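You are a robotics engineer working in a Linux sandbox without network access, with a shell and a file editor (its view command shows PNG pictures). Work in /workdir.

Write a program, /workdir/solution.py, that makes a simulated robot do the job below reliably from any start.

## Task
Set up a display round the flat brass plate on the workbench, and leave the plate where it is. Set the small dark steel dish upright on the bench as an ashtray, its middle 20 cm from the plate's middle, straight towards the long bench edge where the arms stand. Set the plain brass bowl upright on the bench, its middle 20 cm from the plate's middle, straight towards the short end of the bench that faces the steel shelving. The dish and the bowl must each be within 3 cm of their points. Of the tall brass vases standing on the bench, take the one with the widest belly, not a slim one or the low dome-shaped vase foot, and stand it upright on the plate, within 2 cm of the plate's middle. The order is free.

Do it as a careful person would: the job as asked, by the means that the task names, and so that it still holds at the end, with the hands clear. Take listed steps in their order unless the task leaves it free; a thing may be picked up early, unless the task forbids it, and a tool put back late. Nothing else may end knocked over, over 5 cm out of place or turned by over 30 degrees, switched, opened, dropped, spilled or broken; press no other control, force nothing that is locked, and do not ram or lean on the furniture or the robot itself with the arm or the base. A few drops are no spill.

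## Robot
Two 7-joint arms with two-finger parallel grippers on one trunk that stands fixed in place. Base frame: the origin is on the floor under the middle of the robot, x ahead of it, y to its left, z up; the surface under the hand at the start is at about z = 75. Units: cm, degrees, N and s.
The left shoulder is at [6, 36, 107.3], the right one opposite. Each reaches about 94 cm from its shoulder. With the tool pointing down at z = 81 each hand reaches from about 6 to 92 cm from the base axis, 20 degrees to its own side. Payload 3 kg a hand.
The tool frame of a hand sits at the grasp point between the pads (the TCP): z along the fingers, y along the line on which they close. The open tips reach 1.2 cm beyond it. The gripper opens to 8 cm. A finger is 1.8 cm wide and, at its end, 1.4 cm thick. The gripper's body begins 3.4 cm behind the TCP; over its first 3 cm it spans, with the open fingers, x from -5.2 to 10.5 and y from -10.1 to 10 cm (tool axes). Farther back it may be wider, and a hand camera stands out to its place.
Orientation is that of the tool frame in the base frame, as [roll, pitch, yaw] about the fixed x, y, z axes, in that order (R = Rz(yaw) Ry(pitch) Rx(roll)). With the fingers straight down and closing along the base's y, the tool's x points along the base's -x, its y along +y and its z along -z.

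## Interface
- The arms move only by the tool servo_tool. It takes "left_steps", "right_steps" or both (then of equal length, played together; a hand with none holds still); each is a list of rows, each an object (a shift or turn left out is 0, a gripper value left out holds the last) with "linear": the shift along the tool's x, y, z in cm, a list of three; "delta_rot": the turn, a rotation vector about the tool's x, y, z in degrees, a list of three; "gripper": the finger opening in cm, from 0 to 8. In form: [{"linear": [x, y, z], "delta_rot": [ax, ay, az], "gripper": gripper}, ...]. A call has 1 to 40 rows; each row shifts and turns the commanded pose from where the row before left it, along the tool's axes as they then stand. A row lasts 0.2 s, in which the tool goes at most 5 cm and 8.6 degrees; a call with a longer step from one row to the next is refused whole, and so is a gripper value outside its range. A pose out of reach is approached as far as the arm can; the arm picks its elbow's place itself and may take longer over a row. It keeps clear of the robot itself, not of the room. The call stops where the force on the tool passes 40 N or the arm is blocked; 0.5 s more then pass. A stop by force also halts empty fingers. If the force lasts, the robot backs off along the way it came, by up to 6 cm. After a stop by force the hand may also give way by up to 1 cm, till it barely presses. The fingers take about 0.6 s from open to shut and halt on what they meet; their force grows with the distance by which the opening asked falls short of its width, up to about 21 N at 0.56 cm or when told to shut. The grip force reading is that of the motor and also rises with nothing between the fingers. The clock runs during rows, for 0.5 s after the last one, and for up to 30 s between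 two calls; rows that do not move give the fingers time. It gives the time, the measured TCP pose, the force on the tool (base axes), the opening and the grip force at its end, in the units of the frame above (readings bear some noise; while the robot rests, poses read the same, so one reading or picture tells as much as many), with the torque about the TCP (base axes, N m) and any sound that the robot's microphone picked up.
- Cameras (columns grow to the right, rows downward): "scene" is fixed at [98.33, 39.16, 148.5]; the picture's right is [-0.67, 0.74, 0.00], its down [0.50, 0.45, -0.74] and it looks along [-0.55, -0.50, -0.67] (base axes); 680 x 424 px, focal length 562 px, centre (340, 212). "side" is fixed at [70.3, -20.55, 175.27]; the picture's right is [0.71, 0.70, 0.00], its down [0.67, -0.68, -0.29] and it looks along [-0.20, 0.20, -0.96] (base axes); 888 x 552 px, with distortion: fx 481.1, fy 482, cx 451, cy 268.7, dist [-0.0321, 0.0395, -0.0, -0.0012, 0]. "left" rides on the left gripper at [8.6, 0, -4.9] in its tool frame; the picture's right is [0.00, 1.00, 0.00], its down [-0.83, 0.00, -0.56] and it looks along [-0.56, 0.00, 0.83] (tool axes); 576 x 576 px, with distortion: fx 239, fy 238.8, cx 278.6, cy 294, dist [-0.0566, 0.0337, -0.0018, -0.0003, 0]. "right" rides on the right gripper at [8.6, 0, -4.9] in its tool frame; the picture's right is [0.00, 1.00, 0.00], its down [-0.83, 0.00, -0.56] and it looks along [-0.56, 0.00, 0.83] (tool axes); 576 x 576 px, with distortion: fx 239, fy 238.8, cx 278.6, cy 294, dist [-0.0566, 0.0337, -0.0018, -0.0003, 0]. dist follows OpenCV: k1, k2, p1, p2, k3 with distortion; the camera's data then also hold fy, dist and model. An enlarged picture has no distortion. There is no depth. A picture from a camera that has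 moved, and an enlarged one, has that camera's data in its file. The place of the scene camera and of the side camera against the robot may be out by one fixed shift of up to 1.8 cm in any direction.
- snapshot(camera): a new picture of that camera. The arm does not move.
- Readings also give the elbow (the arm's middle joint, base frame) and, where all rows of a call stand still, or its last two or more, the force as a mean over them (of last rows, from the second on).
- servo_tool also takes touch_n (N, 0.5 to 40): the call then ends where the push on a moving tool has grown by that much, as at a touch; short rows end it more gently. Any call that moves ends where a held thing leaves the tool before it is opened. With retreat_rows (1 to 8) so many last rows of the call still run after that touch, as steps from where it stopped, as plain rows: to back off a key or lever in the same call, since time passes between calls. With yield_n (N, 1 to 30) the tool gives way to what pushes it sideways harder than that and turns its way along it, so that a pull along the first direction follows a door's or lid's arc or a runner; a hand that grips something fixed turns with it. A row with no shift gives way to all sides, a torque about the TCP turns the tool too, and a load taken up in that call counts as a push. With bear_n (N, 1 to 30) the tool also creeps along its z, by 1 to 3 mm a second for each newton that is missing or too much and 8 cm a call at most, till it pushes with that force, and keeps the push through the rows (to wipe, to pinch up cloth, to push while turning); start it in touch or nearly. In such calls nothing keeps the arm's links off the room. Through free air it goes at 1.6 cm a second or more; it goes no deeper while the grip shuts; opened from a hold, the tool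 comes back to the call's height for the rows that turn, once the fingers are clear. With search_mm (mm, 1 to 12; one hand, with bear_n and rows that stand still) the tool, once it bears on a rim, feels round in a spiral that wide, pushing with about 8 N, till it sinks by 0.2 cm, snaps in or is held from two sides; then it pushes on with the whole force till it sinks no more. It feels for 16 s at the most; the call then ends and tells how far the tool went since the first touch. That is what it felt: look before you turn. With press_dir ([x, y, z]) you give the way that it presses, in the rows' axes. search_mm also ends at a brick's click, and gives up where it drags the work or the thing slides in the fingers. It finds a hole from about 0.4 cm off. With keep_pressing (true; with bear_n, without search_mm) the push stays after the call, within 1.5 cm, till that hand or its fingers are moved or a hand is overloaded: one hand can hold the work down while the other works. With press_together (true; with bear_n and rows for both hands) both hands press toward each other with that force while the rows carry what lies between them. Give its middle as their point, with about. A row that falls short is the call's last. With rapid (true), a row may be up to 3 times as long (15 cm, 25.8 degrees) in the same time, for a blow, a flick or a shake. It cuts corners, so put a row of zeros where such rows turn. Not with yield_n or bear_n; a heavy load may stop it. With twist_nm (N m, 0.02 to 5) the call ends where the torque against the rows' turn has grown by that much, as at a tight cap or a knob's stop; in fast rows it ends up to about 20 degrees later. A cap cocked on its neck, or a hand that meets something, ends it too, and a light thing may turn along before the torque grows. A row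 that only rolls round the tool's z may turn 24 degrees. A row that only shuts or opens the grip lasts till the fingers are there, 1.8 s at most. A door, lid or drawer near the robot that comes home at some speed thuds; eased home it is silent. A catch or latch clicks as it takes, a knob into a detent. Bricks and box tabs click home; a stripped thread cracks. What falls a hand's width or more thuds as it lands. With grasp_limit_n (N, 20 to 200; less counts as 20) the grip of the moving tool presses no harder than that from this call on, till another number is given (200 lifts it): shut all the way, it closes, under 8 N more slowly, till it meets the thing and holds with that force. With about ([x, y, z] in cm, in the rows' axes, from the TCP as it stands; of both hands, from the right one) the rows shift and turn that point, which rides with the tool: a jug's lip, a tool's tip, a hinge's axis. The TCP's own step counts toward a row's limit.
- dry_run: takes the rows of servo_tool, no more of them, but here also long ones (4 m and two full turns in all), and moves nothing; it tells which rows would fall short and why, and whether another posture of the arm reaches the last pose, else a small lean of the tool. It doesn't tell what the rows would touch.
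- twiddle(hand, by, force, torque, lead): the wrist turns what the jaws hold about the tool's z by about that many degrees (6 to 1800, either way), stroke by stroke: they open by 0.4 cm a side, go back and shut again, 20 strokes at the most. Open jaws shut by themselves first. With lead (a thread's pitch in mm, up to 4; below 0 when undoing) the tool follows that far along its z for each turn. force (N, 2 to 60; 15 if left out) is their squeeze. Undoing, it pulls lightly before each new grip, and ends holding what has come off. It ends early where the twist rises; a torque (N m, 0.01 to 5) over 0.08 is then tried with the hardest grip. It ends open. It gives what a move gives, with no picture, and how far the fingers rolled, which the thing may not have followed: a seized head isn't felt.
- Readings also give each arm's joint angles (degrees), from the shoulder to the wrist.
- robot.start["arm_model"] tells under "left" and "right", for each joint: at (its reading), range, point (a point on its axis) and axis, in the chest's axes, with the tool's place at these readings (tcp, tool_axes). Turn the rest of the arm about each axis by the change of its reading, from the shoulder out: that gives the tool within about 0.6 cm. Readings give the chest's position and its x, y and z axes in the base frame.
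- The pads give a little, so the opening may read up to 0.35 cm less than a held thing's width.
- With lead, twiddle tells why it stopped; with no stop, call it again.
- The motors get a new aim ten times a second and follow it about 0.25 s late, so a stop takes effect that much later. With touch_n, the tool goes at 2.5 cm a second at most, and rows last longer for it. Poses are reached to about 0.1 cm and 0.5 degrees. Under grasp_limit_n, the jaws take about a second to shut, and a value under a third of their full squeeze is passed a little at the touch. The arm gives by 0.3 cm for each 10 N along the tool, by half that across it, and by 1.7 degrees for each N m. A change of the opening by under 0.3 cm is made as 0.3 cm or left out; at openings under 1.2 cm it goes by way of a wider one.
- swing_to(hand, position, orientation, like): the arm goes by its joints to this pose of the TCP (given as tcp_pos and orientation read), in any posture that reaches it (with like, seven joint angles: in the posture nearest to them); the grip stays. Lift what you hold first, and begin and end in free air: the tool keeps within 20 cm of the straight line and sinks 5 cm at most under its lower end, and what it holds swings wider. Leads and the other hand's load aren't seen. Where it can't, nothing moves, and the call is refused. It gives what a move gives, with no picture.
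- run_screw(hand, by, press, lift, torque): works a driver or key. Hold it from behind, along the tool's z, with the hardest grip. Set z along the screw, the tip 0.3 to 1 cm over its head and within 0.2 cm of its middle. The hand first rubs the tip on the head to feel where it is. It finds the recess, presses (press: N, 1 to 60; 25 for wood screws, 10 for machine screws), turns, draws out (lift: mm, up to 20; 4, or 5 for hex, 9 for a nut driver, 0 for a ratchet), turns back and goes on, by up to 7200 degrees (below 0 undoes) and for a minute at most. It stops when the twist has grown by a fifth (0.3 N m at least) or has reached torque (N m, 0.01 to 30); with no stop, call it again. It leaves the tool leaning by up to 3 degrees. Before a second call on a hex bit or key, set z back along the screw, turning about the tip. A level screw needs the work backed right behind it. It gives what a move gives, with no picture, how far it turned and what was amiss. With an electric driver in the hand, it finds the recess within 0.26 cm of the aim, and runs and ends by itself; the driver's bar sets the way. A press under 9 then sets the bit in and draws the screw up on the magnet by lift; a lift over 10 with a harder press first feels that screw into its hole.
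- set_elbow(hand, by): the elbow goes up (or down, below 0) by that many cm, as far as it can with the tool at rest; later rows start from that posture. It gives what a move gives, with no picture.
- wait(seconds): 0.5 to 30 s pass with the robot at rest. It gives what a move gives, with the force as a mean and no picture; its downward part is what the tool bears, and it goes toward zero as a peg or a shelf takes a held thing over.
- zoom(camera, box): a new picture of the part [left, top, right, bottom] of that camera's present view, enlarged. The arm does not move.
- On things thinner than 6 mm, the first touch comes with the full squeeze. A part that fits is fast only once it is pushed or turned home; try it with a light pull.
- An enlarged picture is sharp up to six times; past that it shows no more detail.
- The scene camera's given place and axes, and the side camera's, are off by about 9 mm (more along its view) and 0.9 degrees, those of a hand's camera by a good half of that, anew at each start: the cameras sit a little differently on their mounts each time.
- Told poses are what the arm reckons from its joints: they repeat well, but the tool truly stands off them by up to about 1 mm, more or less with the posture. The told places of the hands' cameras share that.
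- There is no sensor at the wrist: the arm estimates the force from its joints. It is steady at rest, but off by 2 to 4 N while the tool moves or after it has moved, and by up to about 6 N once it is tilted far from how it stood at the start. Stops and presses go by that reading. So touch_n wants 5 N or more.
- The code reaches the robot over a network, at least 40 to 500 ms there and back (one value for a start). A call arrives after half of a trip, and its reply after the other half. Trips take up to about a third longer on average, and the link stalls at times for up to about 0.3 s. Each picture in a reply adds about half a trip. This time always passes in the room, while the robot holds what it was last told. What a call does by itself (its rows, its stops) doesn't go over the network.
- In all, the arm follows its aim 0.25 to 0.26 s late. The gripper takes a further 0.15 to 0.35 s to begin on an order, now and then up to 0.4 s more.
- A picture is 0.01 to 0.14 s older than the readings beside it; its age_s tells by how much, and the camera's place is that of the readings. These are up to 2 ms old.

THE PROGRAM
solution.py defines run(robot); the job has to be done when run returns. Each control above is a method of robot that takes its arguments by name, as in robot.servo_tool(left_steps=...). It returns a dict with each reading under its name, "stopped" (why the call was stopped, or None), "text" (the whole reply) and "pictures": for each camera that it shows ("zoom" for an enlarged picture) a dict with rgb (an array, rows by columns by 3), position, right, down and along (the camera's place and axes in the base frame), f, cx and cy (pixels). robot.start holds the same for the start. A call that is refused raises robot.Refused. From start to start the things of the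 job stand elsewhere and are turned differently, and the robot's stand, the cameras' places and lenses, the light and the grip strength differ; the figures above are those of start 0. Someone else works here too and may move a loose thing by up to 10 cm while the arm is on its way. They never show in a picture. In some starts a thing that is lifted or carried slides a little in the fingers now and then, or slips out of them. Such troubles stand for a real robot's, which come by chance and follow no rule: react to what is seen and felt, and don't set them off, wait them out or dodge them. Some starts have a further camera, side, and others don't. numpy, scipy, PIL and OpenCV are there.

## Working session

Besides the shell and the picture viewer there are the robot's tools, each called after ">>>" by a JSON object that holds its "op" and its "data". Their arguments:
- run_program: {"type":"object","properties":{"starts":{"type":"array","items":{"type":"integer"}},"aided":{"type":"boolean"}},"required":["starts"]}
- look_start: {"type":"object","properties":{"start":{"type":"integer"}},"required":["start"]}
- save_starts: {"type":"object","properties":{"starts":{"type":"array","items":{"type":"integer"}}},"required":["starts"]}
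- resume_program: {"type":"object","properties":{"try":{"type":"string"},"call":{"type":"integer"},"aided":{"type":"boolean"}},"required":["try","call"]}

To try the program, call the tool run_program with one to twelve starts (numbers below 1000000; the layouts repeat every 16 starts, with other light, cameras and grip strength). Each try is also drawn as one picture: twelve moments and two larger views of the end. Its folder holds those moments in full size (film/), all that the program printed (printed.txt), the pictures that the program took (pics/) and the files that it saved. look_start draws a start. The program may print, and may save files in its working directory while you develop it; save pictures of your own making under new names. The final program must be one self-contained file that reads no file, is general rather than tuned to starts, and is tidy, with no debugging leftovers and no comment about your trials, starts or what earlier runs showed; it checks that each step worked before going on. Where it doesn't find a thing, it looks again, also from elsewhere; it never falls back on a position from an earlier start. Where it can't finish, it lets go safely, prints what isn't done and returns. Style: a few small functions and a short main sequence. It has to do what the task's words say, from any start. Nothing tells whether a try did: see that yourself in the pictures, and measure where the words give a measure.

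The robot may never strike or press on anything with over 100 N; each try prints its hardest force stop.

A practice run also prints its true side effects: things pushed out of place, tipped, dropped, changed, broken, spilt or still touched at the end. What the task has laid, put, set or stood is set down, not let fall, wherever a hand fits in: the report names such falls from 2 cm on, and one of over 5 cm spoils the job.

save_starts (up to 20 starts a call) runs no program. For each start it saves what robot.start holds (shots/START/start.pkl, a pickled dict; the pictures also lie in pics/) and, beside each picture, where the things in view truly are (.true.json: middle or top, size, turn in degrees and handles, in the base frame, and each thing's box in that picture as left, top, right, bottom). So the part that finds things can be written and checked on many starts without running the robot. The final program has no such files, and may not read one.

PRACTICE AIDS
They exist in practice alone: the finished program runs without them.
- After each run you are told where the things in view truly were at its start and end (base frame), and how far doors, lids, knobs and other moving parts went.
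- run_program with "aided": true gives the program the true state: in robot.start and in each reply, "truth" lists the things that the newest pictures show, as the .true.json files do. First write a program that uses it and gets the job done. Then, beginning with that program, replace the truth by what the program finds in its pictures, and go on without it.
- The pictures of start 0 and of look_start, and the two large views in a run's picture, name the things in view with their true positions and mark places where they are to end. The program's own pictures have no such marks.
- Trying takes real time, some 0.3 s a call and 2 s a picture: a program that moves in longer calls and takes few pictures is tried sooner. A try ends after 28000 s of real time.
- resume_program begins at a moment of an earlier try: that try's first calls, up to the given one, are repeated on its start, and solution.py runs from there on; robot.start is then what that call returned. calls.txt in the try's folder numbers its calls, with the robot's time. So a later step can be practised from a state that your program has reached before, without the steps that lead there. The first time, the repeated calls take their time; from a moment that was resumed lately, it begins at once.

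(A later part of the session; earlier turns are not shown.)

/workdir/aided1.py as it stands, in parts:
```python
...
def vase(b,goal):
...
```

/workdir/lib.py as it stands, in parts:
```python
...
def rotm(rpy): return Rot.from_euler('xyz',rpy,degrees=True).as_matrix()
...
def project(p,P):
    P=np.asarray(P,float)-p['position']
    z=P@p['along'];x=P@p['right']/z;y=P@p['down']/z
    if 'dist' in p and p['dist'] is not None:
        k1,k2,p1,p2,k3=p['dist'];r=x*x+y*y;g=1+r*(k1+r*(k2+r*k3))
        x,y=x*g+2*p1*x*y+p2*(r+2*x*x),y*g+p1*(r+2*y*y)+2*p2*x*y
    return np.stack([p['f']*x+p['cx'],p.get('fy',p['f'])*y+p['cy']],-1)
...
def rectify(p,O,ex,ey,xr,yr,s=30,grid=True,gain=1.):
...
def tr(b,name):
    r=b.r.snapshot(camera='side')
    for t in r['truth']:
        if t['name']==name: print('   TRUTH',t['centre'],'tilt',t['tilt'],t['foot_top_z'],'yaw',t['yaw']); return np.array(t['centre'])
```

```bash
cd /workdir && sed -e 's/F \[.*\] T \[[^]]*\]//' -e 's/the force on the tool changed.*got/TOUCH/' -e 's/stopped in row/r/' -e 's/np.float64//g' runs/005_start2/printed.txt | grep -E "SEE|PICK|PLACE|LOST|TODO|stop [^N]|grip" | cut -c1-260 | head -70; for i in 1 3 4 5 6; do echo == $i;  grep -E "SEE.*(pre|near|at |high|survey)|LOST|PICK|PLACE" runs/005_start$i/printed.txt | cut -c1-120; done
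```

```text
TODO ['bowl', 'dish', 'vase'] {'bowl': (52.2), 'dish': (20.1), 'vase': (24.3)}
PICK bowl 90 1 4.133363421247797 66.03353370022948
grip left 0 -> 0.66 42.4 F [-1.9, -2.4, 2.3] None
  SEE bowl_held bowl [ 52. -24.  78.] -> [ 51.9 -23.8  81.7] tilt 3 [78.4, 85.1]
PLACE bowl 90 1 7.941833015299068 57.115127575911664
  SEE bowl_held bowl [ 51.9 -23.8  81.7] -> [62.9 27.1 81.8] tilt 2 [78.5, 85.1]
go left [63.  33.4 79.1] err [0.02 0.01 0.8 ] 0.1 stop r 10 (left hand): TOUCH q [-21.2, 32.5, 20.9, 121.4, 13.0, 29.4, -14.7]  w 0.66 42.8 []
grip left 4.0 -> 3.96 0.2 F [-0.9, -1.2, 2.2] None
TODO ['dish', 'vase'] {'bowl': (0.2), 'dish': (20.1), 'vase': (24.3)}
PICK dish 105 -1 5.279040563088578 49.087509667378235
grip left 0 -> 0.34 42.9 F [-2.6, -0.9, 6.5] None
  SEE dish_held dish [ 41.  -13.   76.1] -> [ 41.  -12.7  78.8] tilt 13 [76.2, 81.3]
PLACE dish 90 -1 4.195940559265591 40.68528719175508
  SEE dish_held dish [ 41.  -12.7  78.8] -> [ 41.  -12.7  78.8] tilt 13 [76.2, 81.3]
LOST t: 62.2
left_gripper_width: 0.2
grip left 3.0 -> 2.99 0.1 F [-2.4, 0.7, 0.3] None
TODO ['dish', 'vase'] {'bowl': (0.2), 'dish': (19.4), 'vase': (24.3)}
PICK dish 105 -1 4.963736928408841 48.49169405931895
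grip left 0 -> 0.34 43.1 F [-3.5, -1.8, 6.0] None
  SEE dish_held dish [ 40.9 -12.3  76.1] -> [ 40.7 -12.   78.8] tilt 14 [76.1, 81.4]
PLACE dish 90 -1 4.195940559265591 40.68528719175508
  SEE dish_held dish [ 40.7 -12.   78.8] -> [ 40.7 -12.   78.8] tilt 14 [76.1, 81.4]
LOST t: 95.3
left_gripper_width: 0.2
grip left 3.0 -> 3.01 0.1 F [-1.2, -2.1, 0.8] None
  SEE dish_after dish [ 40.7 -12.   78.8] -> [ 40.5 -11.5  76.1] tilt 0 [75.0, 77.3]
TODO ['dish', 'vase'] {'bowl': (0.2), 'dish': (18.7), 'vase': (24.3)}
PICK dish 105 -1 4.87678679525333 47.62577782664209
go left [39.21 -6.67 77.2 ] err [ 0.   -0.01 -0.02] 0.1 stop r 5 (left hand): TOUCH q [37.0, 32.7, 20.0, 133.3, 45.1, -4.3, -158.2]  w 3.04 0.1 []
grip left 0 -> 0.32 43.4 F [-3.7, 0.4, 7.1] None
  SEE dish_held dish [ 40.5 -11.5  76.1] -> [ 40.3 -11.2  78.7] tilt 14 [76.0, 81.3]
PLACE dish 90 -1 4.195940559265591 40.68528719175508
  SEE dish_held dish [ 40.3 -11.2  78.7] -> [ 40.3 -11.2  78.7] tilt 14 [76.0, 81.3]
LOST t: 128.7
left_gripper_width: 0.2
grip left 3.0 -> 3.01 0.0 F [-1.7, -1.3, 0.5] None
  SEE dish_after dish [ 40.3 -11.2  78.7] -> [ 40.2 -10.6  76.1] tilt 0 [75.0, 77.3]
TODO ['dish', 'vase'] {'bowl': (0.2), 'dish': (17.8), 'vase': (24.3)}
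PICK dish 105 -1 4.700056170362099 46.75246922400255
grip left 0 -> 0.32 42.7 F [-4.5, 1.7, 7.4] None
  SEE dish_held dish [ 40.2 -10.6  76.1] -> [ 39.9 -10.3  78.6] tilt 14 [76.0, 81.2]
PLACE dish 90 -1 4.195940559265591 40.68528719175508
  SEE dish_held dish [ 39.9 -10.3  78.6] -> [ 39.9 -10.3  78.6] tilt 14 [76.0, 81.2]
LOST t: 162.0
left_gripper_width: 0.19
grip left 3.0 -> 2.99 0.0 F [-1.6, -1.7, 0.3] None
TODO ['dish', 'vase'] {'bowl': (0.2), 'dish': (17.2), 'vase': (24.3)}
PICK dish 105 -1 4.567209313472783 46.097607999520086
grip left 0 -> 0.42 43.5 F [-2.1, 0.3, 4.8] None
  SEE dish_held dish [40.  -9.9 76.1] -> [39.6 -9.7 78.5] tilt 14 [75.9, 81.1]
PLACE dish 90 -1 4.195940559265591 40.68528719175508
  SEE dish_held dish [39.6 -9.7 78.5] -> [42.9  7.1 79. ] tilt 14 [76.5, 81.6]
go left [43.  12.  76.7] err [0.08 0.   2.03] 1.3 stop r 8 (left hand): TOUCH q [4.4, 21.8, 30.1, 145.9, 63.1, 8.2, -211.0]  w 0.27 43.0 []
  SEE dish_down dish [42.9  7.1 79. ] -> [42.8  7.1 76.7] tilt 10 [74.5, 79.0]
grip left 3.0 -> 2.96 0.0 F [-2.2, -1.7, 1.2] None
== 1
PICK bowl 75 1 4.535450461624555 67.62231010048743
PLACE bowl 75 1 7.941833015299068 61.722509852856845
PICK dish 105 -1 4.195940559265591 43.25467495938901
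PLACE dish 105 -1 4.195940559265591 42.18175648185064
== 3
PICK bowl 105 1 3.976846361848866 63.91449026317455
PLACE bowl 105 1 7.941833015299068 53.89907161370756
PICK dish 105 -1 10.245979298607416 50.98461707771024
PLACE dish 90 -1 4.195940559265591 38.61796097634533
== 4
PICK bowl 105 -1 3.1305402232306965 64.1205062051125
PLACE bowl 105 -1 7.941833015299068 51.77097431450453
PICK dish 105 -1 4.195940559265591 49.04374616085588
PLACE dish 105 -1 4.195940559265591 42.40061549549524
== 5
PICK bowl 120 -1 6.0688977915931535 58.18844345946445
PLACE bowl 120 -1 7.941833015299068 58.195178239961685
PICK dish 105 -1 4.617131658983165 43.49630702248596
PLACE dish 105 -1 4.195940559265591 45.252869867272985
== 6
PICK bowl 135 -1 6.489903570013111 46.981679730122096
PLACE bowl 135 -1 7.941833015299068 53.64758707453624
PICK dish 75 1 8.242918806205346 42.33562387121964
PLACE dish 75 1 4.001971297187004 47.85449750797545
```

```bash
cd /workdir && python3 - <<'E'
from lib import *
rows=[]
L=pickle.load(open('runs/002_start0/log.pkl','rb'))
for i in (1,4,11):
    s=pickle.load(open(f'shots/{i}/start.pkl','rb'));r=[]
    for h in('right',):
        p=s['pictures'][h];R=rotm(s[h+'_orientation']);t=np.array(s[h+'_tcp_pos'])
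        im=p['rgb'][330:480,100:470,::-1];im=cv2.resize((255*(im/255.)**.6).astype(np.uint8),None,fx=4,fy=4,interpolation=cv2.INTER_CUBIC)
        for sy in(-1,1):
            for x in(-.9,.9):
                for y in(4,5.4):
                    for z in(1.2,-.6):
                        u=(project(p,t+R@[x,sy*y,z])-[100,330])*4;cv2.circle(im,tuple(u.astype(int)),3,(0,0,255) if y==4 else (0,255,0),-1)
        r.append(im[60:460])
    rows.append(np.hstack(r))
cv2.imwrite('v/a.png',np.vstack(rows))
E
```

```text
(no output)
```

View /workdir/v/a.png

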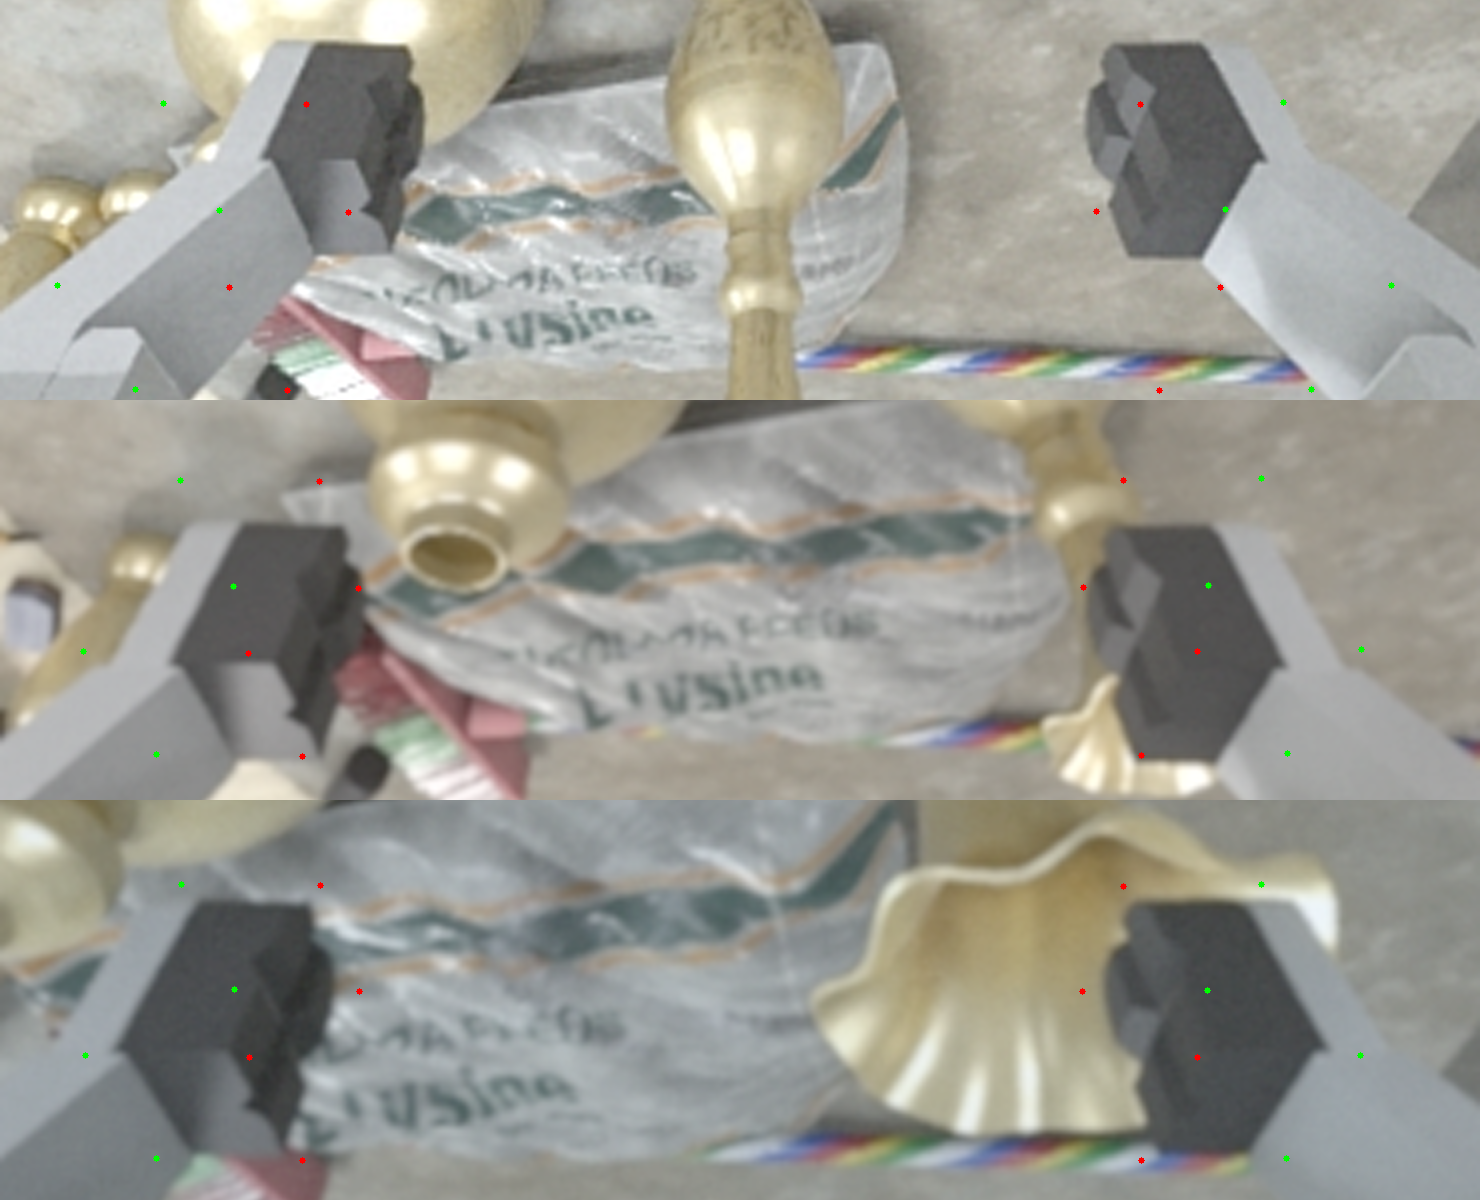

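```bash
cd /workdir && cat > fitshape.py <<'E'
from lib import *
from scipy.optimize import least_squares
from scipy.ndimage import map_coordinates
import glob,json,sys
VH=np.array([0.3,1.2,2.2,3.2,5,7,9,11,13,14.5,16,17,18.5,20,21.5,23,24.5,27,29,30.3])
VR=np.array([4.2,4.2,3.6,3.2,4.0,4.5,4.85,5.0,4.9,4.45,3.6,2.8,1.9,1.55,1.6,2.0,1.45,1.55,2.0,2.8])
RIMS={'dish':[5.4,2.3],'bowl':[7.2,6.],'plate':[10.5,2.1]}
def feats(p):
    L=np.log(cv2.GaussianBlur(p['rgb'].astype(np.float32),(0,0),.8)+10)
    yb=(L[...,0]+L[...,1])/2-L[...,2];lum=L.mean(2)
    return {'vase':yb,'plate':yb+.3*lum,'bowl':yb+.3*lum,'dish':-.5*lum-yb}
HS=np.r_[np.arange(4,20,.5),np.arange(21,30.1,.5)]
def outline(k,c,eye,VR=VR,RIMS=RIMS):
    if k!='vase':
        a=np.arange(60)*np.pi/30;o=np.stack([np.cos(a),np.sin(a),0*a],1)
        P=np.r_[c[:2],c[2]+RIMS[k][1]]+RIMS[k][0]*o;t=np.stack([-o[:,1],o[:,0],0*a],1)
        n=np.cross(t,eye-P);n/=np.linalg.norm(n,axis=1)[:,None]
        return P,n,np.ones(60,bool)
    h=np.r_[HS,HS];r=np.interp(h,VH,VR);s=(np.interp(h+.4,VH,VR)-np.interp(h-.4,VH,VR))/.8
    d=eye-c;D=np.hypot(d[0],d[1]);ca=(r-s*(h-d[2]))/D
    a=np.arctan2(d[1],d[0])+np.arccos(np.clip(ca,-1,1))*np.repeat([1,-1],len(HS))
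    o=np.stack([np.cos(a),np.sin(a),0*a],1);n=o-np.outer(s,[0,0,1]);n/=np.linalg.norm(n,axis=1)[:,None]
    return c+o*r[:,None]+np.outer(h,[0,0,1]),n,np.abs(ca)<.95
def edges(F,p,P,n,w):
    uv=project(p,P);d=project(p,P+.05*n)-uv;d/=np.linalg.norm(d,axis=1)[:,None]
    s=np.arange(-w-1.5,w+1.51,.25);Q=uv[:,None]+s[None,:,None]*d[:,None]
    v=map_coordinates(F,[Q[...,1]-.5,Q[...,0]-.5],order=1,cval=np.nan);g=np.nan_to_num(v[:,:-12]-v[:,12:])
    i=g.argmax(1);ok=(g.max(1)>.08)&(i>0)&(i<g.shape[1]-1)&((P-p['position'])@p['along']>2)&(uv.min(1)>5)&(uv.max(1)<571)
    return uv+s[6:-6][i][:,None]*d,d,ok
def corr(p,x):
    B=np.stack([p['right'],p['down'],p['along']],1);B2=B@Rot.from_rotvec(x[3:6],degrees=True).as_matrix()
    return {**p,'position':p['position']+B@x[:3],'right':B2[:,0],'down':B2[:,1],'along':B2[:,2]}
def foot(t): return np.r_[t['centre'][:2],t['foot_top_z'][0]]
def measure(views,x,w,VR=VR,RIMS=RIMS):
    M=[]
    for v in views:
        p=corr(v['pic'],x);F=v.setdefault('F',None) or feats(p);v['F']=F
        for k,t in v['truth'].items():
            if t['tilt']>0: continue
            c=foot(t);P,n,ok=outline(k,c,p['position'],VR,RIMS)
            e,d,ok2=edges(F[k],p,P,n,w+(w*8/np.linalg.norm(c+[0,0,15]-p['position']) if w>4 else 0));ok&=ok2
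            if ok.mean()>.4: M.append((v['pic'],k,c,e,d,ok))
    return M
def resid(M,x,VR=VR,RIMS=RIMS):
    o=[]
    for p,k,c,e,d,ok in M:
        p=corr(p,x);P,_,_=outline(k,c,p['position'],VR,RIMS);o.append(((project(p,P)-e)*d).sum(1)[ok])
    return np.concatenate(o)
def mount(views,VR=VR,RIMS=RIMS):
    x=np.zeros(6)
    for w in(9,5,3):
        M=measure(views,x,w,VR,RIMS)
        x=least_squares(lambda x:np.r_[resid(M,x,VR,RIMS),x/.5],x,loss='cauchy',f_scale=w/5,diff_step=None).x
    return x,M
if __name__=='__main__':
    G=[]
    for f in sorted(glob.glob('runs/005_*/log.pkl')):
        L=pickle.load(open(f,'rb'))
        for h in('left','right'):
            V=[v for v in L if v['hand']==h and v['tag'].split('_')[-1] in('survey','pre','high','near','after') and v['tag'] not in('dish_near','bowl_near')]
            V=[v for i,v in enumerate(V) if v['tag']!='survey' or i==0 or i==len(V)-1][:9]
            x,M=mount(V);G.append([f,h,V,x,M]);r=resid(M,x);print(f,h,x,len(r),np.median(np.abs(r)).round(2),flush=True)
    def un(z): return z[:20],{'dish':z[20:22],'bowl':z[22:24],'plate':z[24:26]}
    z0=np.r_[VR,RIMS['dish'],RIMS['bowl'],RIMS['plate']];z=z0.copy()
    for it in range(3):
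        z=least_squares(lambda z:np.concatenate([resid(g[4],g[3],*un(z)) for g in G]+[(z-z0)*5]),z,loss='cauchy',f_scale=.7,max_nfev=5).x
        print(un(z),flush=True)
        for g in G:
            g[4]=measure(g[2],g[3],3,*un(z));g[3]=least_squares(lambda x:np.r_[resid(g[4],x,*un(z)),x/.5],g[3],loss='cauchy',f_scale=.6).x
    for g in G: r=resid(g[4],g[3],*un(z));print(g[0],g[1],g[3],np.median(np.abs(r)).round(2))
    pickle.dump(({(g[0],g[1]):g[3] for g in G},un(z)),open('mounts.pkl','wb'))
E
time python3 fitshape.py | tail -18
```

```text
runs/005_start5/log.pkl right [ 0.04 -0.93  0.2  -1.44 -0.15  0.01] 832 0.67
runs/005_start6/log.pkl left [ 0.4   0.37  0.07 -0.54  0.15  0.04] 1141 0.71
runs/005_start6/log.pkl right [ 0.18 -0.03 -0.35 -0.01 -0.1   0.03] 851 0.69
(array([4.2 , 4.2 , 3.6 , 2.97, 3.87, 3.84, 4.59, 4.87, 4.91, 4.53, 3.71, 2.91, 1.88, 1.39, 1.56, 1.92, 1.39, 1.48, 1.9 , 2.89]), {'dish': array([5.35, 2.23]), 'bowl': array([7.23, 5.99]), 'plate': array([10.59,  2.03])})
(array([4.2 , 4.2 , 3.6 , 2.96, 3.72, 3.88, 4.47, 4.87, 4.91, 4.56, 3.77, 2.97, 1.89, 1.4 , 1.54, 1.93, 1.4 , 1.47, 1.88, 2.85]), {'dish': array([5.35, 2.21]), 'bowl': array([7.24, 5.97]), 'plate': array([10.6 ,  2.01])})
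(array([4.2 , 4.2 , 3.6 , 2.95, 3.57, 3.87, 4.44, 4.86, 4.91, 4.57, 3.81, 3.02, 1.92, 1.4 , 1.53, 1.94, 1.4 , 1.47, 1.87, 2.82]), {'dish': array([5.35, 2.2 ]), 'bowl': array([7.24, 5.96]), 'plate': array([10.6,  2. ])})
runs/005_start1/log.pkl left [-0.73  0.11 -0.04  0.01  0.24  0.07] 0.31
runs/005_start1/log.pkl right [-0.43  0.12 -1.54 -0.52 -0.38  0.07] 0.35
runs/005_start2/log.pkl left [ 0.18  0.4  -0.84 -0.1  -0.21  0.11] 0.3
runs/005_start2/log.pkl right [-0.22  0.02 -0.17 -0.37 -0.18  0.06] 0.26
runs/005_start3/log.pkl left [ 0.17  0.18  0.32 -0.05 -0.15 -0.15] 0.27
runs/005_start3/log.pkl right [-0.39 -0.29 -0.02 -0.64 -0.16 -0.37] 0.41
runs/005_start4/log.pkl left [ 0.26  0.07 -0.28  0.27 -0.17  0.34] 0.48
runs/005_start4/log.pkl right [ 0.17 -0.31 -0.23  0.42 -0.31 -0.29] 0.43
runs/005_start5/log.pkl left [ 0.41 -0.11 -0.36  0.58  0.05  0.92] 0.48
runs/005_start5/log.pkl right [ 0.01 -0.63  0.3  -1.11 -0.07 -0.05] 0.37
runs/005_start6/log.pkl left [ 0.32  0.37  0.1  -0.51  0.23  0.04] 0.49
runs/005_start6/log.pkl right [ 0.15  0.13 -0.38  0.06 -0.08 -0.13] 0.44
real	0m15.161s
user	0m15.631s
sys	0m0.673s
```

```bash
cd /workdir && python3 - <<'E'
from fitshape import *
X,_=pickle.load(open('mounts.pkl','rb'))
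acc={}
for (f,h),x in X.items():
    L=pickle.load(open(f,'rb'))
    for v in L:
        if v['hand']!=h or v['tag'] not in('survey','dish_high','bowl_high','vase_pre'): continue
        t,R=v['pose'];p=corr(v['pic'],x);w=v['w']
        for sy in(1,-1):
            im=rectify(p,t+R@[.9,sy*w/2,0],R[:,1]*sy,R[:,2],(-1,3),(-4,3),s=80,grid=False,gain=1.8).astype(float)
            acc.setdefault((round(w),sy),[]).append(im)
o=[]
for k in((8,1),(8,-1),(4,1),(3,-1)):
    im=np.median(acc[k],0).astype(np.uint8);g=im.copy()
    for a in np.arange(0,8,.5):
        cv2.line(g,(int(a*80),0),(int(a*80),560),(0,255,0) if a%1==0 else(255,255,0));cv2.line(g,(0,int(a*80)),(320,int(a*80)),(0,255,0) if a%1==0 else(255,255,0))
    im=cv2.addWeighted(im,.8,g,.2,0);cv2.putText(im,str(k),(5,20),0,.6,(0,0,255));cv2.circle(im,(80,240),3,(0,0,255),-1);o.append(im)
cv2.imwrite('v/a.png',np.hstack(o))
E
```

```text
(no output)
```

View /workdir/v/a.png

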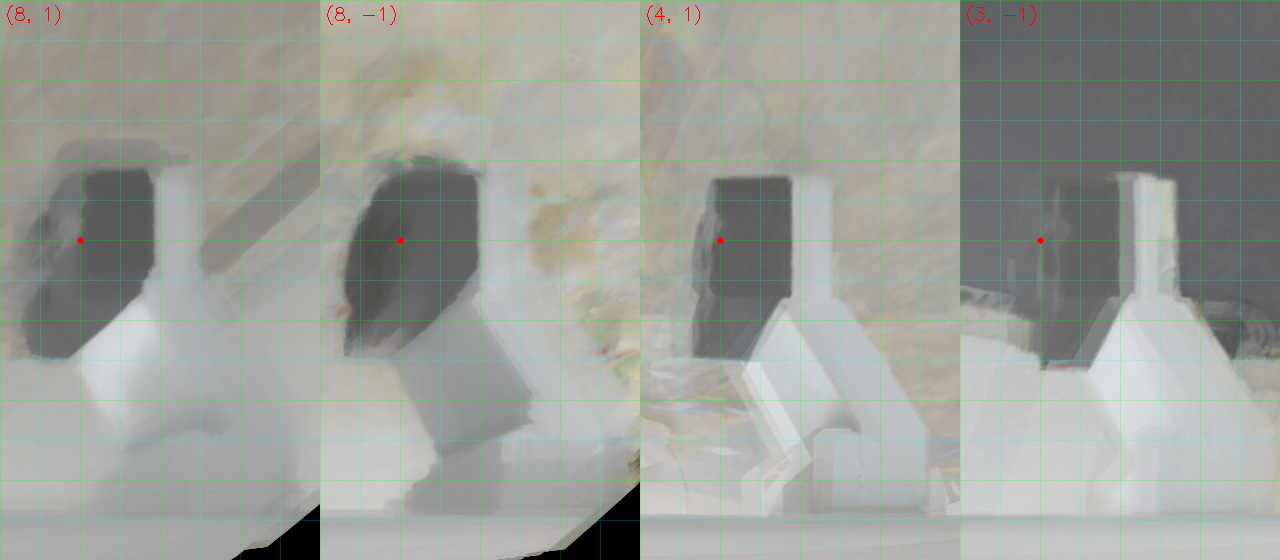

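```bash
cd /workdir && cat > padfit.py <<'E'
from fitshape import *
def pad(w,z):
    s=np.linspace(0,1,8)[:,None];seg=[([.9,.15,z[0]],[.9,.75,z[0]],[0,0,1]),([.9,z[1],-.55],[.9,z[1],.6],[0,1,0]),([.6,z[2],-.8],[-.7,z[3],-.8],[0,1,0]),([-.9,.15,z[4]],[-.9,.7,z[4]],[0,0,-1])]
    P=np.vstack([np.array(a)*(1-s)+np.array(b)*s for a,b,n in seg])+[0,w/2,0];N=np.repeat([n for a,b,n in seg],8,0)
    return np.vstack([P,P*[1,-1,1]]),np.vstack([N,N*[1,-1,1]])
def padmeas(V,x,z,w):
    M=[]
    for v in V:
        if v['w']<7.5 or v['tag']=='vase_at': continue
        p=corr(v['pic'],x);t,R=v['pose'];P,N=pad(8.,z)
        t=v['pic']['position']-R@[8.6,0,-4.9]
        F=-np.log(cv2.GaussianBlur(p['rgb'].astype(np.float32).mean(2),(0,0),.8)+10)
        e,d,ok=edges(F,p,t+P@R.T,N@R.T,w);M.append((v['pic'],t,R,e,d,ok))
    return M
def padres(M,x,z):
    return np.concatenate([((project(corr(p,x),t+pad(8.,z)[0]@R.T)-e)*d).sum(1)[ok] for p,t,R,e,d,ok in M])
if __name__=='__main__':
    X,(VR,RIMS)=pickle.load(open('mounts.pkl','rb'));VR[3:7]=[3.1,3.9,4.4,4.75]
    z=np.array([.82,.9,.9,.9,-.8]);G=[]
    for (f,h),x in X.items():
        L=pickle.load(open(f,'rb'))
        V=[v for v in L if v['hand']==h and v['tag'].split('_')[-1] in('survey','pre','high','near','after') and v['tag'] not in('dish_near','bowl_near')]
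        V=[v for i,v in enumerate(V) if v['tag']!='survey' or i==0 or i==len(V)-1][:9]
        G.append([f,h,V,x])
        print(np.array([v['pose'][1].T@(v['pic']['position']-v['pose'][0]) for v in V]).mean(0),np.array([v['pose'][1].T@(v['pic']['position']-v['pose'][0]) for v in V]).std(0))
    for w in(14,7,3,3):
        for g in G:
            M=measure(g[2],g[3],3,VR,RIMS);PM=padmeas(g[2],g[3],z,w)
            g[3]=least_squares(lambda x:np.r_[resid(M,x,VR,RIMS),padres(PM,x,z),x/.5],g[3],loss='cauchy',f_scale=w/4).x
            g[4:]=[M,PM]
            if w==3: print(g[0][5:15],g[1],g[3],np.median(np.abs(resid(M,g[3],VR,RIMS))).round(2),np.median(np.abs(padres(PM,g[3],z))).round(2))
        z=least_squares(lambda z:np.concatenate([padres(g[5],g[3],z) for g in G]),z,loss='cauchy').x;print(z)
    pickle.dump(({(g[0],g[1]):g[3] for g in G},(VR,RIMS)),open('mounts2.pkl','wb'))
E
python3 padfit.py | awk 'NR<=12 || NR>=27'
```

```text
[ 8.56  0.01 -4.81] [0.07 0.05 0.02]
[ 8.39 -0.01 -4.62] [0.04 0.05 0.04]
[ 8.62 -0.03 -4.82] [0.02 0.12 0.04]
[ 8.51  0.02 -4.97] [0.01 0.01 0.01]
[ 8.59 -0.   -4.83] [0.06 0.01 0.02]
[ 8.6  -0.02 -4.99] [0.03 0.04 0.03]
[ 8.65 -0.05 -4.83] [0.05 0.08 0.03]
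[ 8.53 -0.07 -4.97] [0.05 0.03 0.03]
[ 8.67 -0.02 -4.81] [0.08 0.02 0.04]
[ 8.57 -0.09 -5.01] [0.03 0.05 0.05]
[ 8.61 -0.04 -4.82] [0.09 0.04 0.02]
[ 8.62  0.09 -4.87] [0.09 0.02 0.08]
[ 0.77  0.97  0.77  0.79 -0.71]
005_start1 left [-0.69  0.06 -0.12 -0.08  0.2   0.05] 0.49 0.27
005_start1 right [-0.4   0.37 -1.48 -0.28 -0.41  0.03] 0.46 0.3
005_start2 left [ 0.25  0.38 -0.85 -0.14 -0.27  0.1 ] 0.44 1.28
005_start2 right [-0.14 -0.   -0.38 -0.46 -0.31  0.04] 0.28 0.46
005_start3 left [ 0.16  0.16  0.29 -0.09 -0.14 -0.16] 0.26 0.46
005_start3 right [-0.31 -0.02 -0.35 -0.46 -0.36 -0.41] 0.54 0.41
005_start4 left [ 0.22 -0.04 -0.34  0.09 -0.14  0.39] 0.49 0.39
005_start4 right [-0.11 -0.07 -0.57  0.58 -0.15 -0.19] 0.65 0.43
005_start5 left [ 0.25 -0.2  -0.34  0.48  0.24  1.01] 0.52 0.54
005_start5 right [-0.05 -0.26  0.02 -0.87 -0.13 -0.21] 0.56 0.51
005_start6 left [ 0.24  0.34  0.07 -0.54  0.33  0.1 ] 0.5 0.24
005_start6 right [ 0.34  0.31 -0.62  0.15 -0.35 -0.23] 0.51 0.37
[ 0.76  0.95  0.78  0.8  -0.71]
```

```bash
cd /workdir && sed -i "/t=v\['pic'\]\['position'\]-R@/d; /print(np.array(\[v\['pose'\]/d" padfit.py && python3 padfit.py | tail -13
cat > vis.py <<'E'
import cv2
import numpy as np
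from scipy.ndimage import map_coordinates, maximum_filter
from scipy.optimize import least_squares
from scipy.spatial.transform import Rotation

UP = np.array([0.0, 0.0, 1.0])
# Radius and height of each thing, cm.
SIZE = {"plate": (10.6, 2.0), "bowl": (7.24, 5.96), "dish": (5.35, 2.2), "vase": (5.0, 31.3)}
# Heights and radii along the wide-bellied vase.
PROFILE = ([3.2, 5, 7, 9, 11, 13, 14.5, 16, 17, 18.5, 20, 21.5, 23, 24.5, 27, 29, 30.3],
           [3.1, 3.9, 4.4, 4.75, 4.93, 4.91, 4.57, 3.8, 3.0, 1.92, 1.4, 1.53, 1.94, 1.4, 1.47, 1.87, 2.82])
# Edges of a dark finger pad, from the middle of its face: both ends and the outward direction.
PAD = [([0.9, 0.15, 0.76], [0.9, 0.75, 0.76], [0, 0, 1]), ([0.9, 0.95, -0.55], [0.9, 0.95, 0.6], [0, 1, 0]),
       ([0.6, 0.78, -0.8], [-0.7, 0.8, -0.8], [0, 1, 0]), ([-0.9, 0.15, -0.71], [-0.9, 0.7, -0.71], [0, 0, -1])]


def unit(v):
    return v / np.linalg.norm(v, axis=-1, keepdims=True)


def heading(degrees):
    a = np.radians(degrees)
    return np.stack([np.cos(a), np.sin(a), 0 * a], -1)


def rotation(vector):
    return cv2.Rodrigues(np.radians(np.asarray(vector, float)))[0]


class View:
    """A hand camera's picture, with one map for each thing in which that thing is brighter than its surroundings."""

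    def __init__(self, picture, mount):
        self.picture, self.mount = picture, mount
        self.axes = np.stack([picture[k] for k in ("right", "down", "along")], 1)
        log = np.log(cv2.GaussianBlur(picture["rgb"].astype(np.float32), (0, 0), 0.8) + 10)
        light, yellow = log.mean(2), log[..., :2].mean(2) - log[..., 2]
        shiny = yellow + 0.3 * light
        self.maps = {"vase": yellow, "plate": shiny, "bowl": shiny, "dish": -0.5 * light - yellow,
                     "pad": -light, "bench": light}

    @property
    def eye(self):
        return self.picture["position"] + self.axes @ self.mount[:3]

    def project(self, points):
        p = self.picture
        q = (points - self.eye) @ (self.axes @ rotation(self.mount[3:]))
        x, y = (np.clip(q[..., i] / np.maximum(q[..., 2], 1e-3), -2, 2) for i in (0, 1))
        k1, k2, p1, p2, k3 = p.get("dist", np.zeros(5))
        r = x * x + y * y
        gain = 1 + r * (k1 + r * (k2 + r * k3))
        u = x * gain + 2 * p1 * x * y + p2 * (r + 2 * x * x)
        v = y * gain + 2 * p2 * x * y + p1 * (r + 2 * y * y)
        return np.stack([p["f"] * u + p["cx"], p.get("fy", p["f"]) * v + p["cy"]], -1)

    def sample(self, name, pixels):
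        return map_coordinates(self.maps[name], [pixels[..., 1] - 0.5, pixels[..., 0] - 0.5], order=1, cval=np.nan)


def silhouette(name, eye):
    """Outline points and outward normals of an upright thing at the origin, for eyes of shape (..., 3)."""
    eye = eye[..., None, :]
    if name != "vase":
        out = heading(np.arange(0, 360, 6))
        points = SIZE[name][0] * out + SIZE[name][1] * UP
        return points, unit(np.cross(np.cross(UP, out), eye - points))
    h = np.tile(np.r_[5:20:0.75, 21:30:0.75], 2)
    r = np.interp(h, *PROFILE)
    slope = (np.interp(h + 0.4, *PROFILE) - np.interp(h - 0.4, *PROFILE)) / 0.8
    cosine = (r - slope * (h - eye[..., 2])) / np.hypot(eye[..., 0], eye[..., 1] + 1e-6)
    sides = np.repeat([1, -1], len(h) // 2)
    out = heading(np.degrees(np.arctan2(eye[..., 1], eye[..., 0]) + sides * np.arccos(np.clip(cosine, -1, 1))))
    return out * r[:, None] + np.outer(h, UP), unit(out - np.outer(slope, UP))


def outline(name, place, view):
    turn = rotation([*place[3:], 0])
    points, normals = silhouette(name, (view.eye - place[:3]) @ turn)
    return view, name, place[:3] + points @ turn.T, normals @ turn.T


def contrast(view, name, points, normals, gap):
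    """How well outlines (..., n, 3) part bright from dark: 1 at best, 0 where there is nothing."""
    step = view.sample(name, view.project(points - gap * normals)) - view.sample(name, view.project(points + gap * normals))
    seen = np.isfinite(step).sum(-1)
    return np.nansum(np.tanh(step / 0.15), -1) / np.maximum(seen, 0.6 * step.shape[-1])


def score_map(name, view, feet):
    points, normals = silhouette(name, view.eye - feet)
    return contrast(view, name, feet[..., None, :] + points, normals, 0.5)


def find_edges(view, name, points, normals, reach):
    """The strongest edge across each outline point within reach (cm): its pixel, the direction across, found, seen."""
    pixels = view.project(points)
    across = (view.project(points + 0.05 * normals) - pixels) / 0.05
    scale = np.median(np.linalg.norm(across, axis=1))
    across = unit(across + 1e-9)
    span = np.clip(reach * scale, 2.5, 40) + 1.5
    offsets = np.arange(-span, span, 0.25)
    line = view.sample(name, pixels[:, None] + offsets[:, None] * across[:, None])
    drop = np.nan_to_num(line[:, :-12] - line[:, 12:])
    best = drop.argmax(1)
    seen = np.isfinite(line).all(1)
    found = seen & (drop.max(1) > 0.06) & (best > 0) & (best < drop.shape[1] - 1)
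    return pixels + offsets[best + 6, None] * across, across, found, seen


def align(model, guess, spread, reaches=(0.8, 0.4, 0.2)):
    """Fit the values that model(values) turns into outlines. Returns them and each outline's share on an edge."""
    def misses(values):
        return [((view.project(points) - edge) * across).sum(1)[found]
                for (view, _, points, _), (edge, across, found, _) in zip(model(values), edges)]

    values = guess = np.array(guess, float)
    for reach in reaches:
        edges = [find_edges(*item, reach) for item in model(values)]
        def residuals(v):
            m = np.concatenate(misses(v))
            return np.r_[m / (1 + (m / (4 * reach + .4)) ** 2) ** 0.35, (v - guess) / spread]
        values = least_squares(residuals, values, x_scale=spread, max_nfev=12).x
    return values, [(np.abs(m) < 1.5).sum() / max(e[3].sum(), 0.5 * len(e[3])) for m, e in zip(misses(values), edges)]


def pad_outline(tcp, axes, opening):
    points = np.vstack([np.linspace(a, b, 8) for a, b, _ in PAD]) + [0, opening / 2, 0]
    normals = np.repeat([n for _, _, n in PAD], 8, 0)
    points, normals = (np.vstack([a, a * [1, -1, 1]]) for a in (points, normals))
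    return tcp + points @ axes.T, normals @ axes.T


def grid(*ranges):
    return np.stack(np.meshgrid(*ranges, indexing="ij"), -1)


def mount_from_pads(view, points, normals):
    shifts = grid(*[np.arange(-2, 2.01, 0.2)] * 3).reshape(-1, 3)
    scores = contrast(view, "pad", points - (shifts @ view.axes.T)[:, None], normals, 0.15)
    scores -= 0.02 * (shifts ** 2).sum(1)
    def model(mount):
        view.mount[:] = mount
        return [(view, "pad", points, normals)]
    view.mount[:], (share,) = align(model, np.r_[shifts[scores.argmax()], 0, 0, 0], np.r_[[1.0] * 3, [0.3] * 3], (0.25, 0.12, 0.05))
    return scores.max(), share
E
cat > t1.py <<'E'
from lib import pickle,rotm,np
import glob,json,time
from vis import *
NAMES={'dish':'dark steel dish','bowl':'plain brass bowl','plate':'plain brass plate','vase':'wide brass vase'}
X,_=pickle.load(open('mounts2.pkl','rb'))
for (f,h),x in X.items():
    L=[v for v in pickle.load(open(f,'rb')) if v['hand']==h];m=np.zeros(6);v=L[0]
    view=View(v['pic'],m);r=mount_from_pads(view,*pad_outline(*v['pose'],8.));print(f[5:15],h,m,x,np.array(r))
    for v in (L[0],L[-1]):
        view=View(v['pic'],m);feet=grid(np.arange(24,100,.6),np.arange(-55,50,.6),[75.])[:,:,0];o=[]
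        for k,t in v['truth'].items():
            S=score_map(k,view,feet);d=np.linalg.norm(feet[...,:2]-t['centre'][:2],axis=-1)
            o.append(f"{k} {S[d<2.5].max():.2f}/{S[d>4].max():.2f}")
        print('     ',*o)
E
time python3 t1.py
```

```text
005_start1 left [-0.72  0.12 -0.06  0.01  0.23  0.06] 0.38 0.37
005_start1 right [-0.37  0.35 -1.77 -0.37 -0.52  0.01] 0.47 0.88
005_start2 left [ 0.26  0.47 -0.89 -0.03 -0.28  0.08] 0.5 0.52
005_start2 right [-0.17 -0.12 -0.34 -0.56 -0.27  0.06] 0.29 0.28
005_start3 left [ 0.18  0.17  0.26 -0.09 -0.16 -0.17] 0.28 0.43
005_start3 right [-0.31 -0.08 -0.24 -0.47 -0.32 -0.38] 0.51 0.77
005_start4 left [ 0.25  0.05 -0.29  0.24 -0.15  0.34] 0.47 0.6
005_start4 right [ 0.   -0.14 -0.51  0.55 -0.22 -0.13] 0.69 0.36
005_start5 left [ 0.27 -0.2  -0.38  0.47  0.21  1.  ] 0.52 0.54
005_start5 right [ 0.07 -0.3   0.13 -0.84 -0.2  -0.13] 0.49 0.7
005_start6 left [ 0.3   0.46  0.09 -0.4   0.25  0.05] 0.5 0.58
005_start6 right [ 0.22  0.3  -0.65  0.14 -0.26 -0.19] 0.52 0.67
[ 0.76  0.94  0.76  0.77 -0.7 ]
005_start1 left [-0.63  0.04 -0.22  0.02  0.12  0.11] [-0.72  0.12 -0.06  0.01  0.23  0.06] [0.98 1.  ]
      dish 0.85/0.47 bowl 0.94/0.53 plate 0.93/0.44 vase 0.81/0.55
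      dish 0.88/0.46 bowl 0.94/0.69 plate 0.76/0.54 vase 0.81/0.46
005_start1 right [-0.43  0.45 -1.87 -0.01  0.01 -0.14] [-0.37  0.35 -1.77 -0.37 -0.52  0.01] [0.9  0.95]
      dish 0.91/0.50 bowl 0.93/0.60 plate 0.93/0.49 vase 0.91/0.58
      dish 0.88/0.51 bowl 0.94/0.79 plate 0.79/0.49 vase 0.84/0.44
005_start2 left [ 0.22  0.48 -0.94 -0.   -0.03 -0.08] [ 0.26  0.47 -0.89 -0.03 -0.28  0.08] [0.97 0.97]
      dish 0.82/0.44 bowl 0.95/0.41 plate 0.95/0.42 vase 0.78/0.53
      dish 0.82/0.83 bowl 0.00/0.56 plate 0.51/0.35 vase 0.00/0.30
005_start2 right [-0.23 -0.04 -0.41  0.02  0.02  0.02] [-0.17 -0.12 -0.34 -0.56 -0.27  0.06] [0.93 0.89]
      dish 0.89/0.48 bowl 0.96/0.61 plate 0.94/0.44 vase 0.87/0.44
      dish 0.90/0.54 bowl 0.95/0.36 plate 0.95/0.45 vase 0.86/0.44
005_start3 left [ 0.18  0.19  0.21  0.15 -0.11 -0.2 ] [ 0.18  0.17  0.26 -0.09 -0.16 -0.17] [1.   0.97]
      dish 0.83/0.51 bowl 0.94/0.39 plate 0.96/0.45 vase 0.93/0.57
      dish 0.95/0.47 bowl 0.94/0.65 plate 0.79/0.45 vase 0.71/0.38
005_start3 right [-0.3   0.08 -0.27  0.04 -0.15 -0.35] [-0.31 -0.08 -0.24 -0.47 -0.32 -0.38] [0.94 0.92]
      dish 0.94/0.47 bowl 0.93/0.59 plate 0.95/0.42 vase 0.88/0.48
      dish 0.86/0.56 bowl 0.83/0.52 plate 0.76/0.46 vase 0.84/0.41
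005_start4 left [ 0.1  -0.05 -0.47  0.09  0.07  0.19] [ 0.25  0.05 -0.29  0.24 -0.15  0.34] [1. 1.]
      dish 0.87/0.44 bowl 0.95/0.37 plate 0.97/0.38 vase 0.68/0.44
      dish 0.88/0.42 bowl 0.96/0.57 plate 0.78/0.43 vase 0.83/0.43
005_start4 right [-0.14 -0.35 -0.52  0.01 -0.12 -0.27] [ 0.   -0.14 -0.51  0.55 -0.22 -0.13] [0.92 0.88]
      dish 0.87/0.45 bowl 0.95/0.59 plate 0.94/0.47 vase 0.90/0.54
      dish 0.89/0.43 bowl 0.92/0.70 plate 0.76/0.48 vase 0.82/0.44
005_start5 left [ 0.22 -0.28 -0.37  0.08  0.25  0.49] [ 0.27 -0.2  -0.38  0.47  0.21  1.  ] [1. 1.]
      dish 0.90/0.53 bowl 0.95/0.42 plate 0.94/0.45 vase 0.92/0.71
      dish 0.91/0.48 bowl 0.94/0.50 plate 0.78/0.45 vase 0.81/0.51
005_start5 right [ 0.09 -0.15  0.04  0.07 -0.1  -0.06] [ 0.07 -0.3   0.13 -0.84 -0.2  -0.13] [0.95 0.98]
      dish 0.87/0.43 bowl 0.94/0.60 plate 0.93/0.47 vase 0.87/0.51
      dish 0.86/0.51 bowl 0.95/0.56 plate 0.76/0.47 vase 0.88/0.44
005_start6 left [ 0.32  0.56  0.04 -0.06  0.13  0.17] [ 0.3   0.46  0.09 -0.4   0.25  0.05] [0.99 1.  ]
      dish 0.94/0.48 bowl 0.94/0.43 plate 0.93/0.36 vase 0.76/0.48
      dish 0.94/0.46 bowl 0.93/0.46 plate 0.77/0.46 vase 0.80/0.40
005_start6 right [ 0.23  0.35 -0.44 -0.02 -0.06 -0.16] [ 0.22  0.3  -0.65  0.14 -0.26 -0.19] [0.89 0.75]
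      dish 0.84/0.49 bowl 0.95/0.61 plate 0.93/0.46 vase 0.88/0.60
      dish 0.87/0.56 bowl 0.94/0.50 plate 0.76/0.46 vase 0.87/0.52
real	0m34.491s
user	0m29.746s
sys	0m4.776s
```

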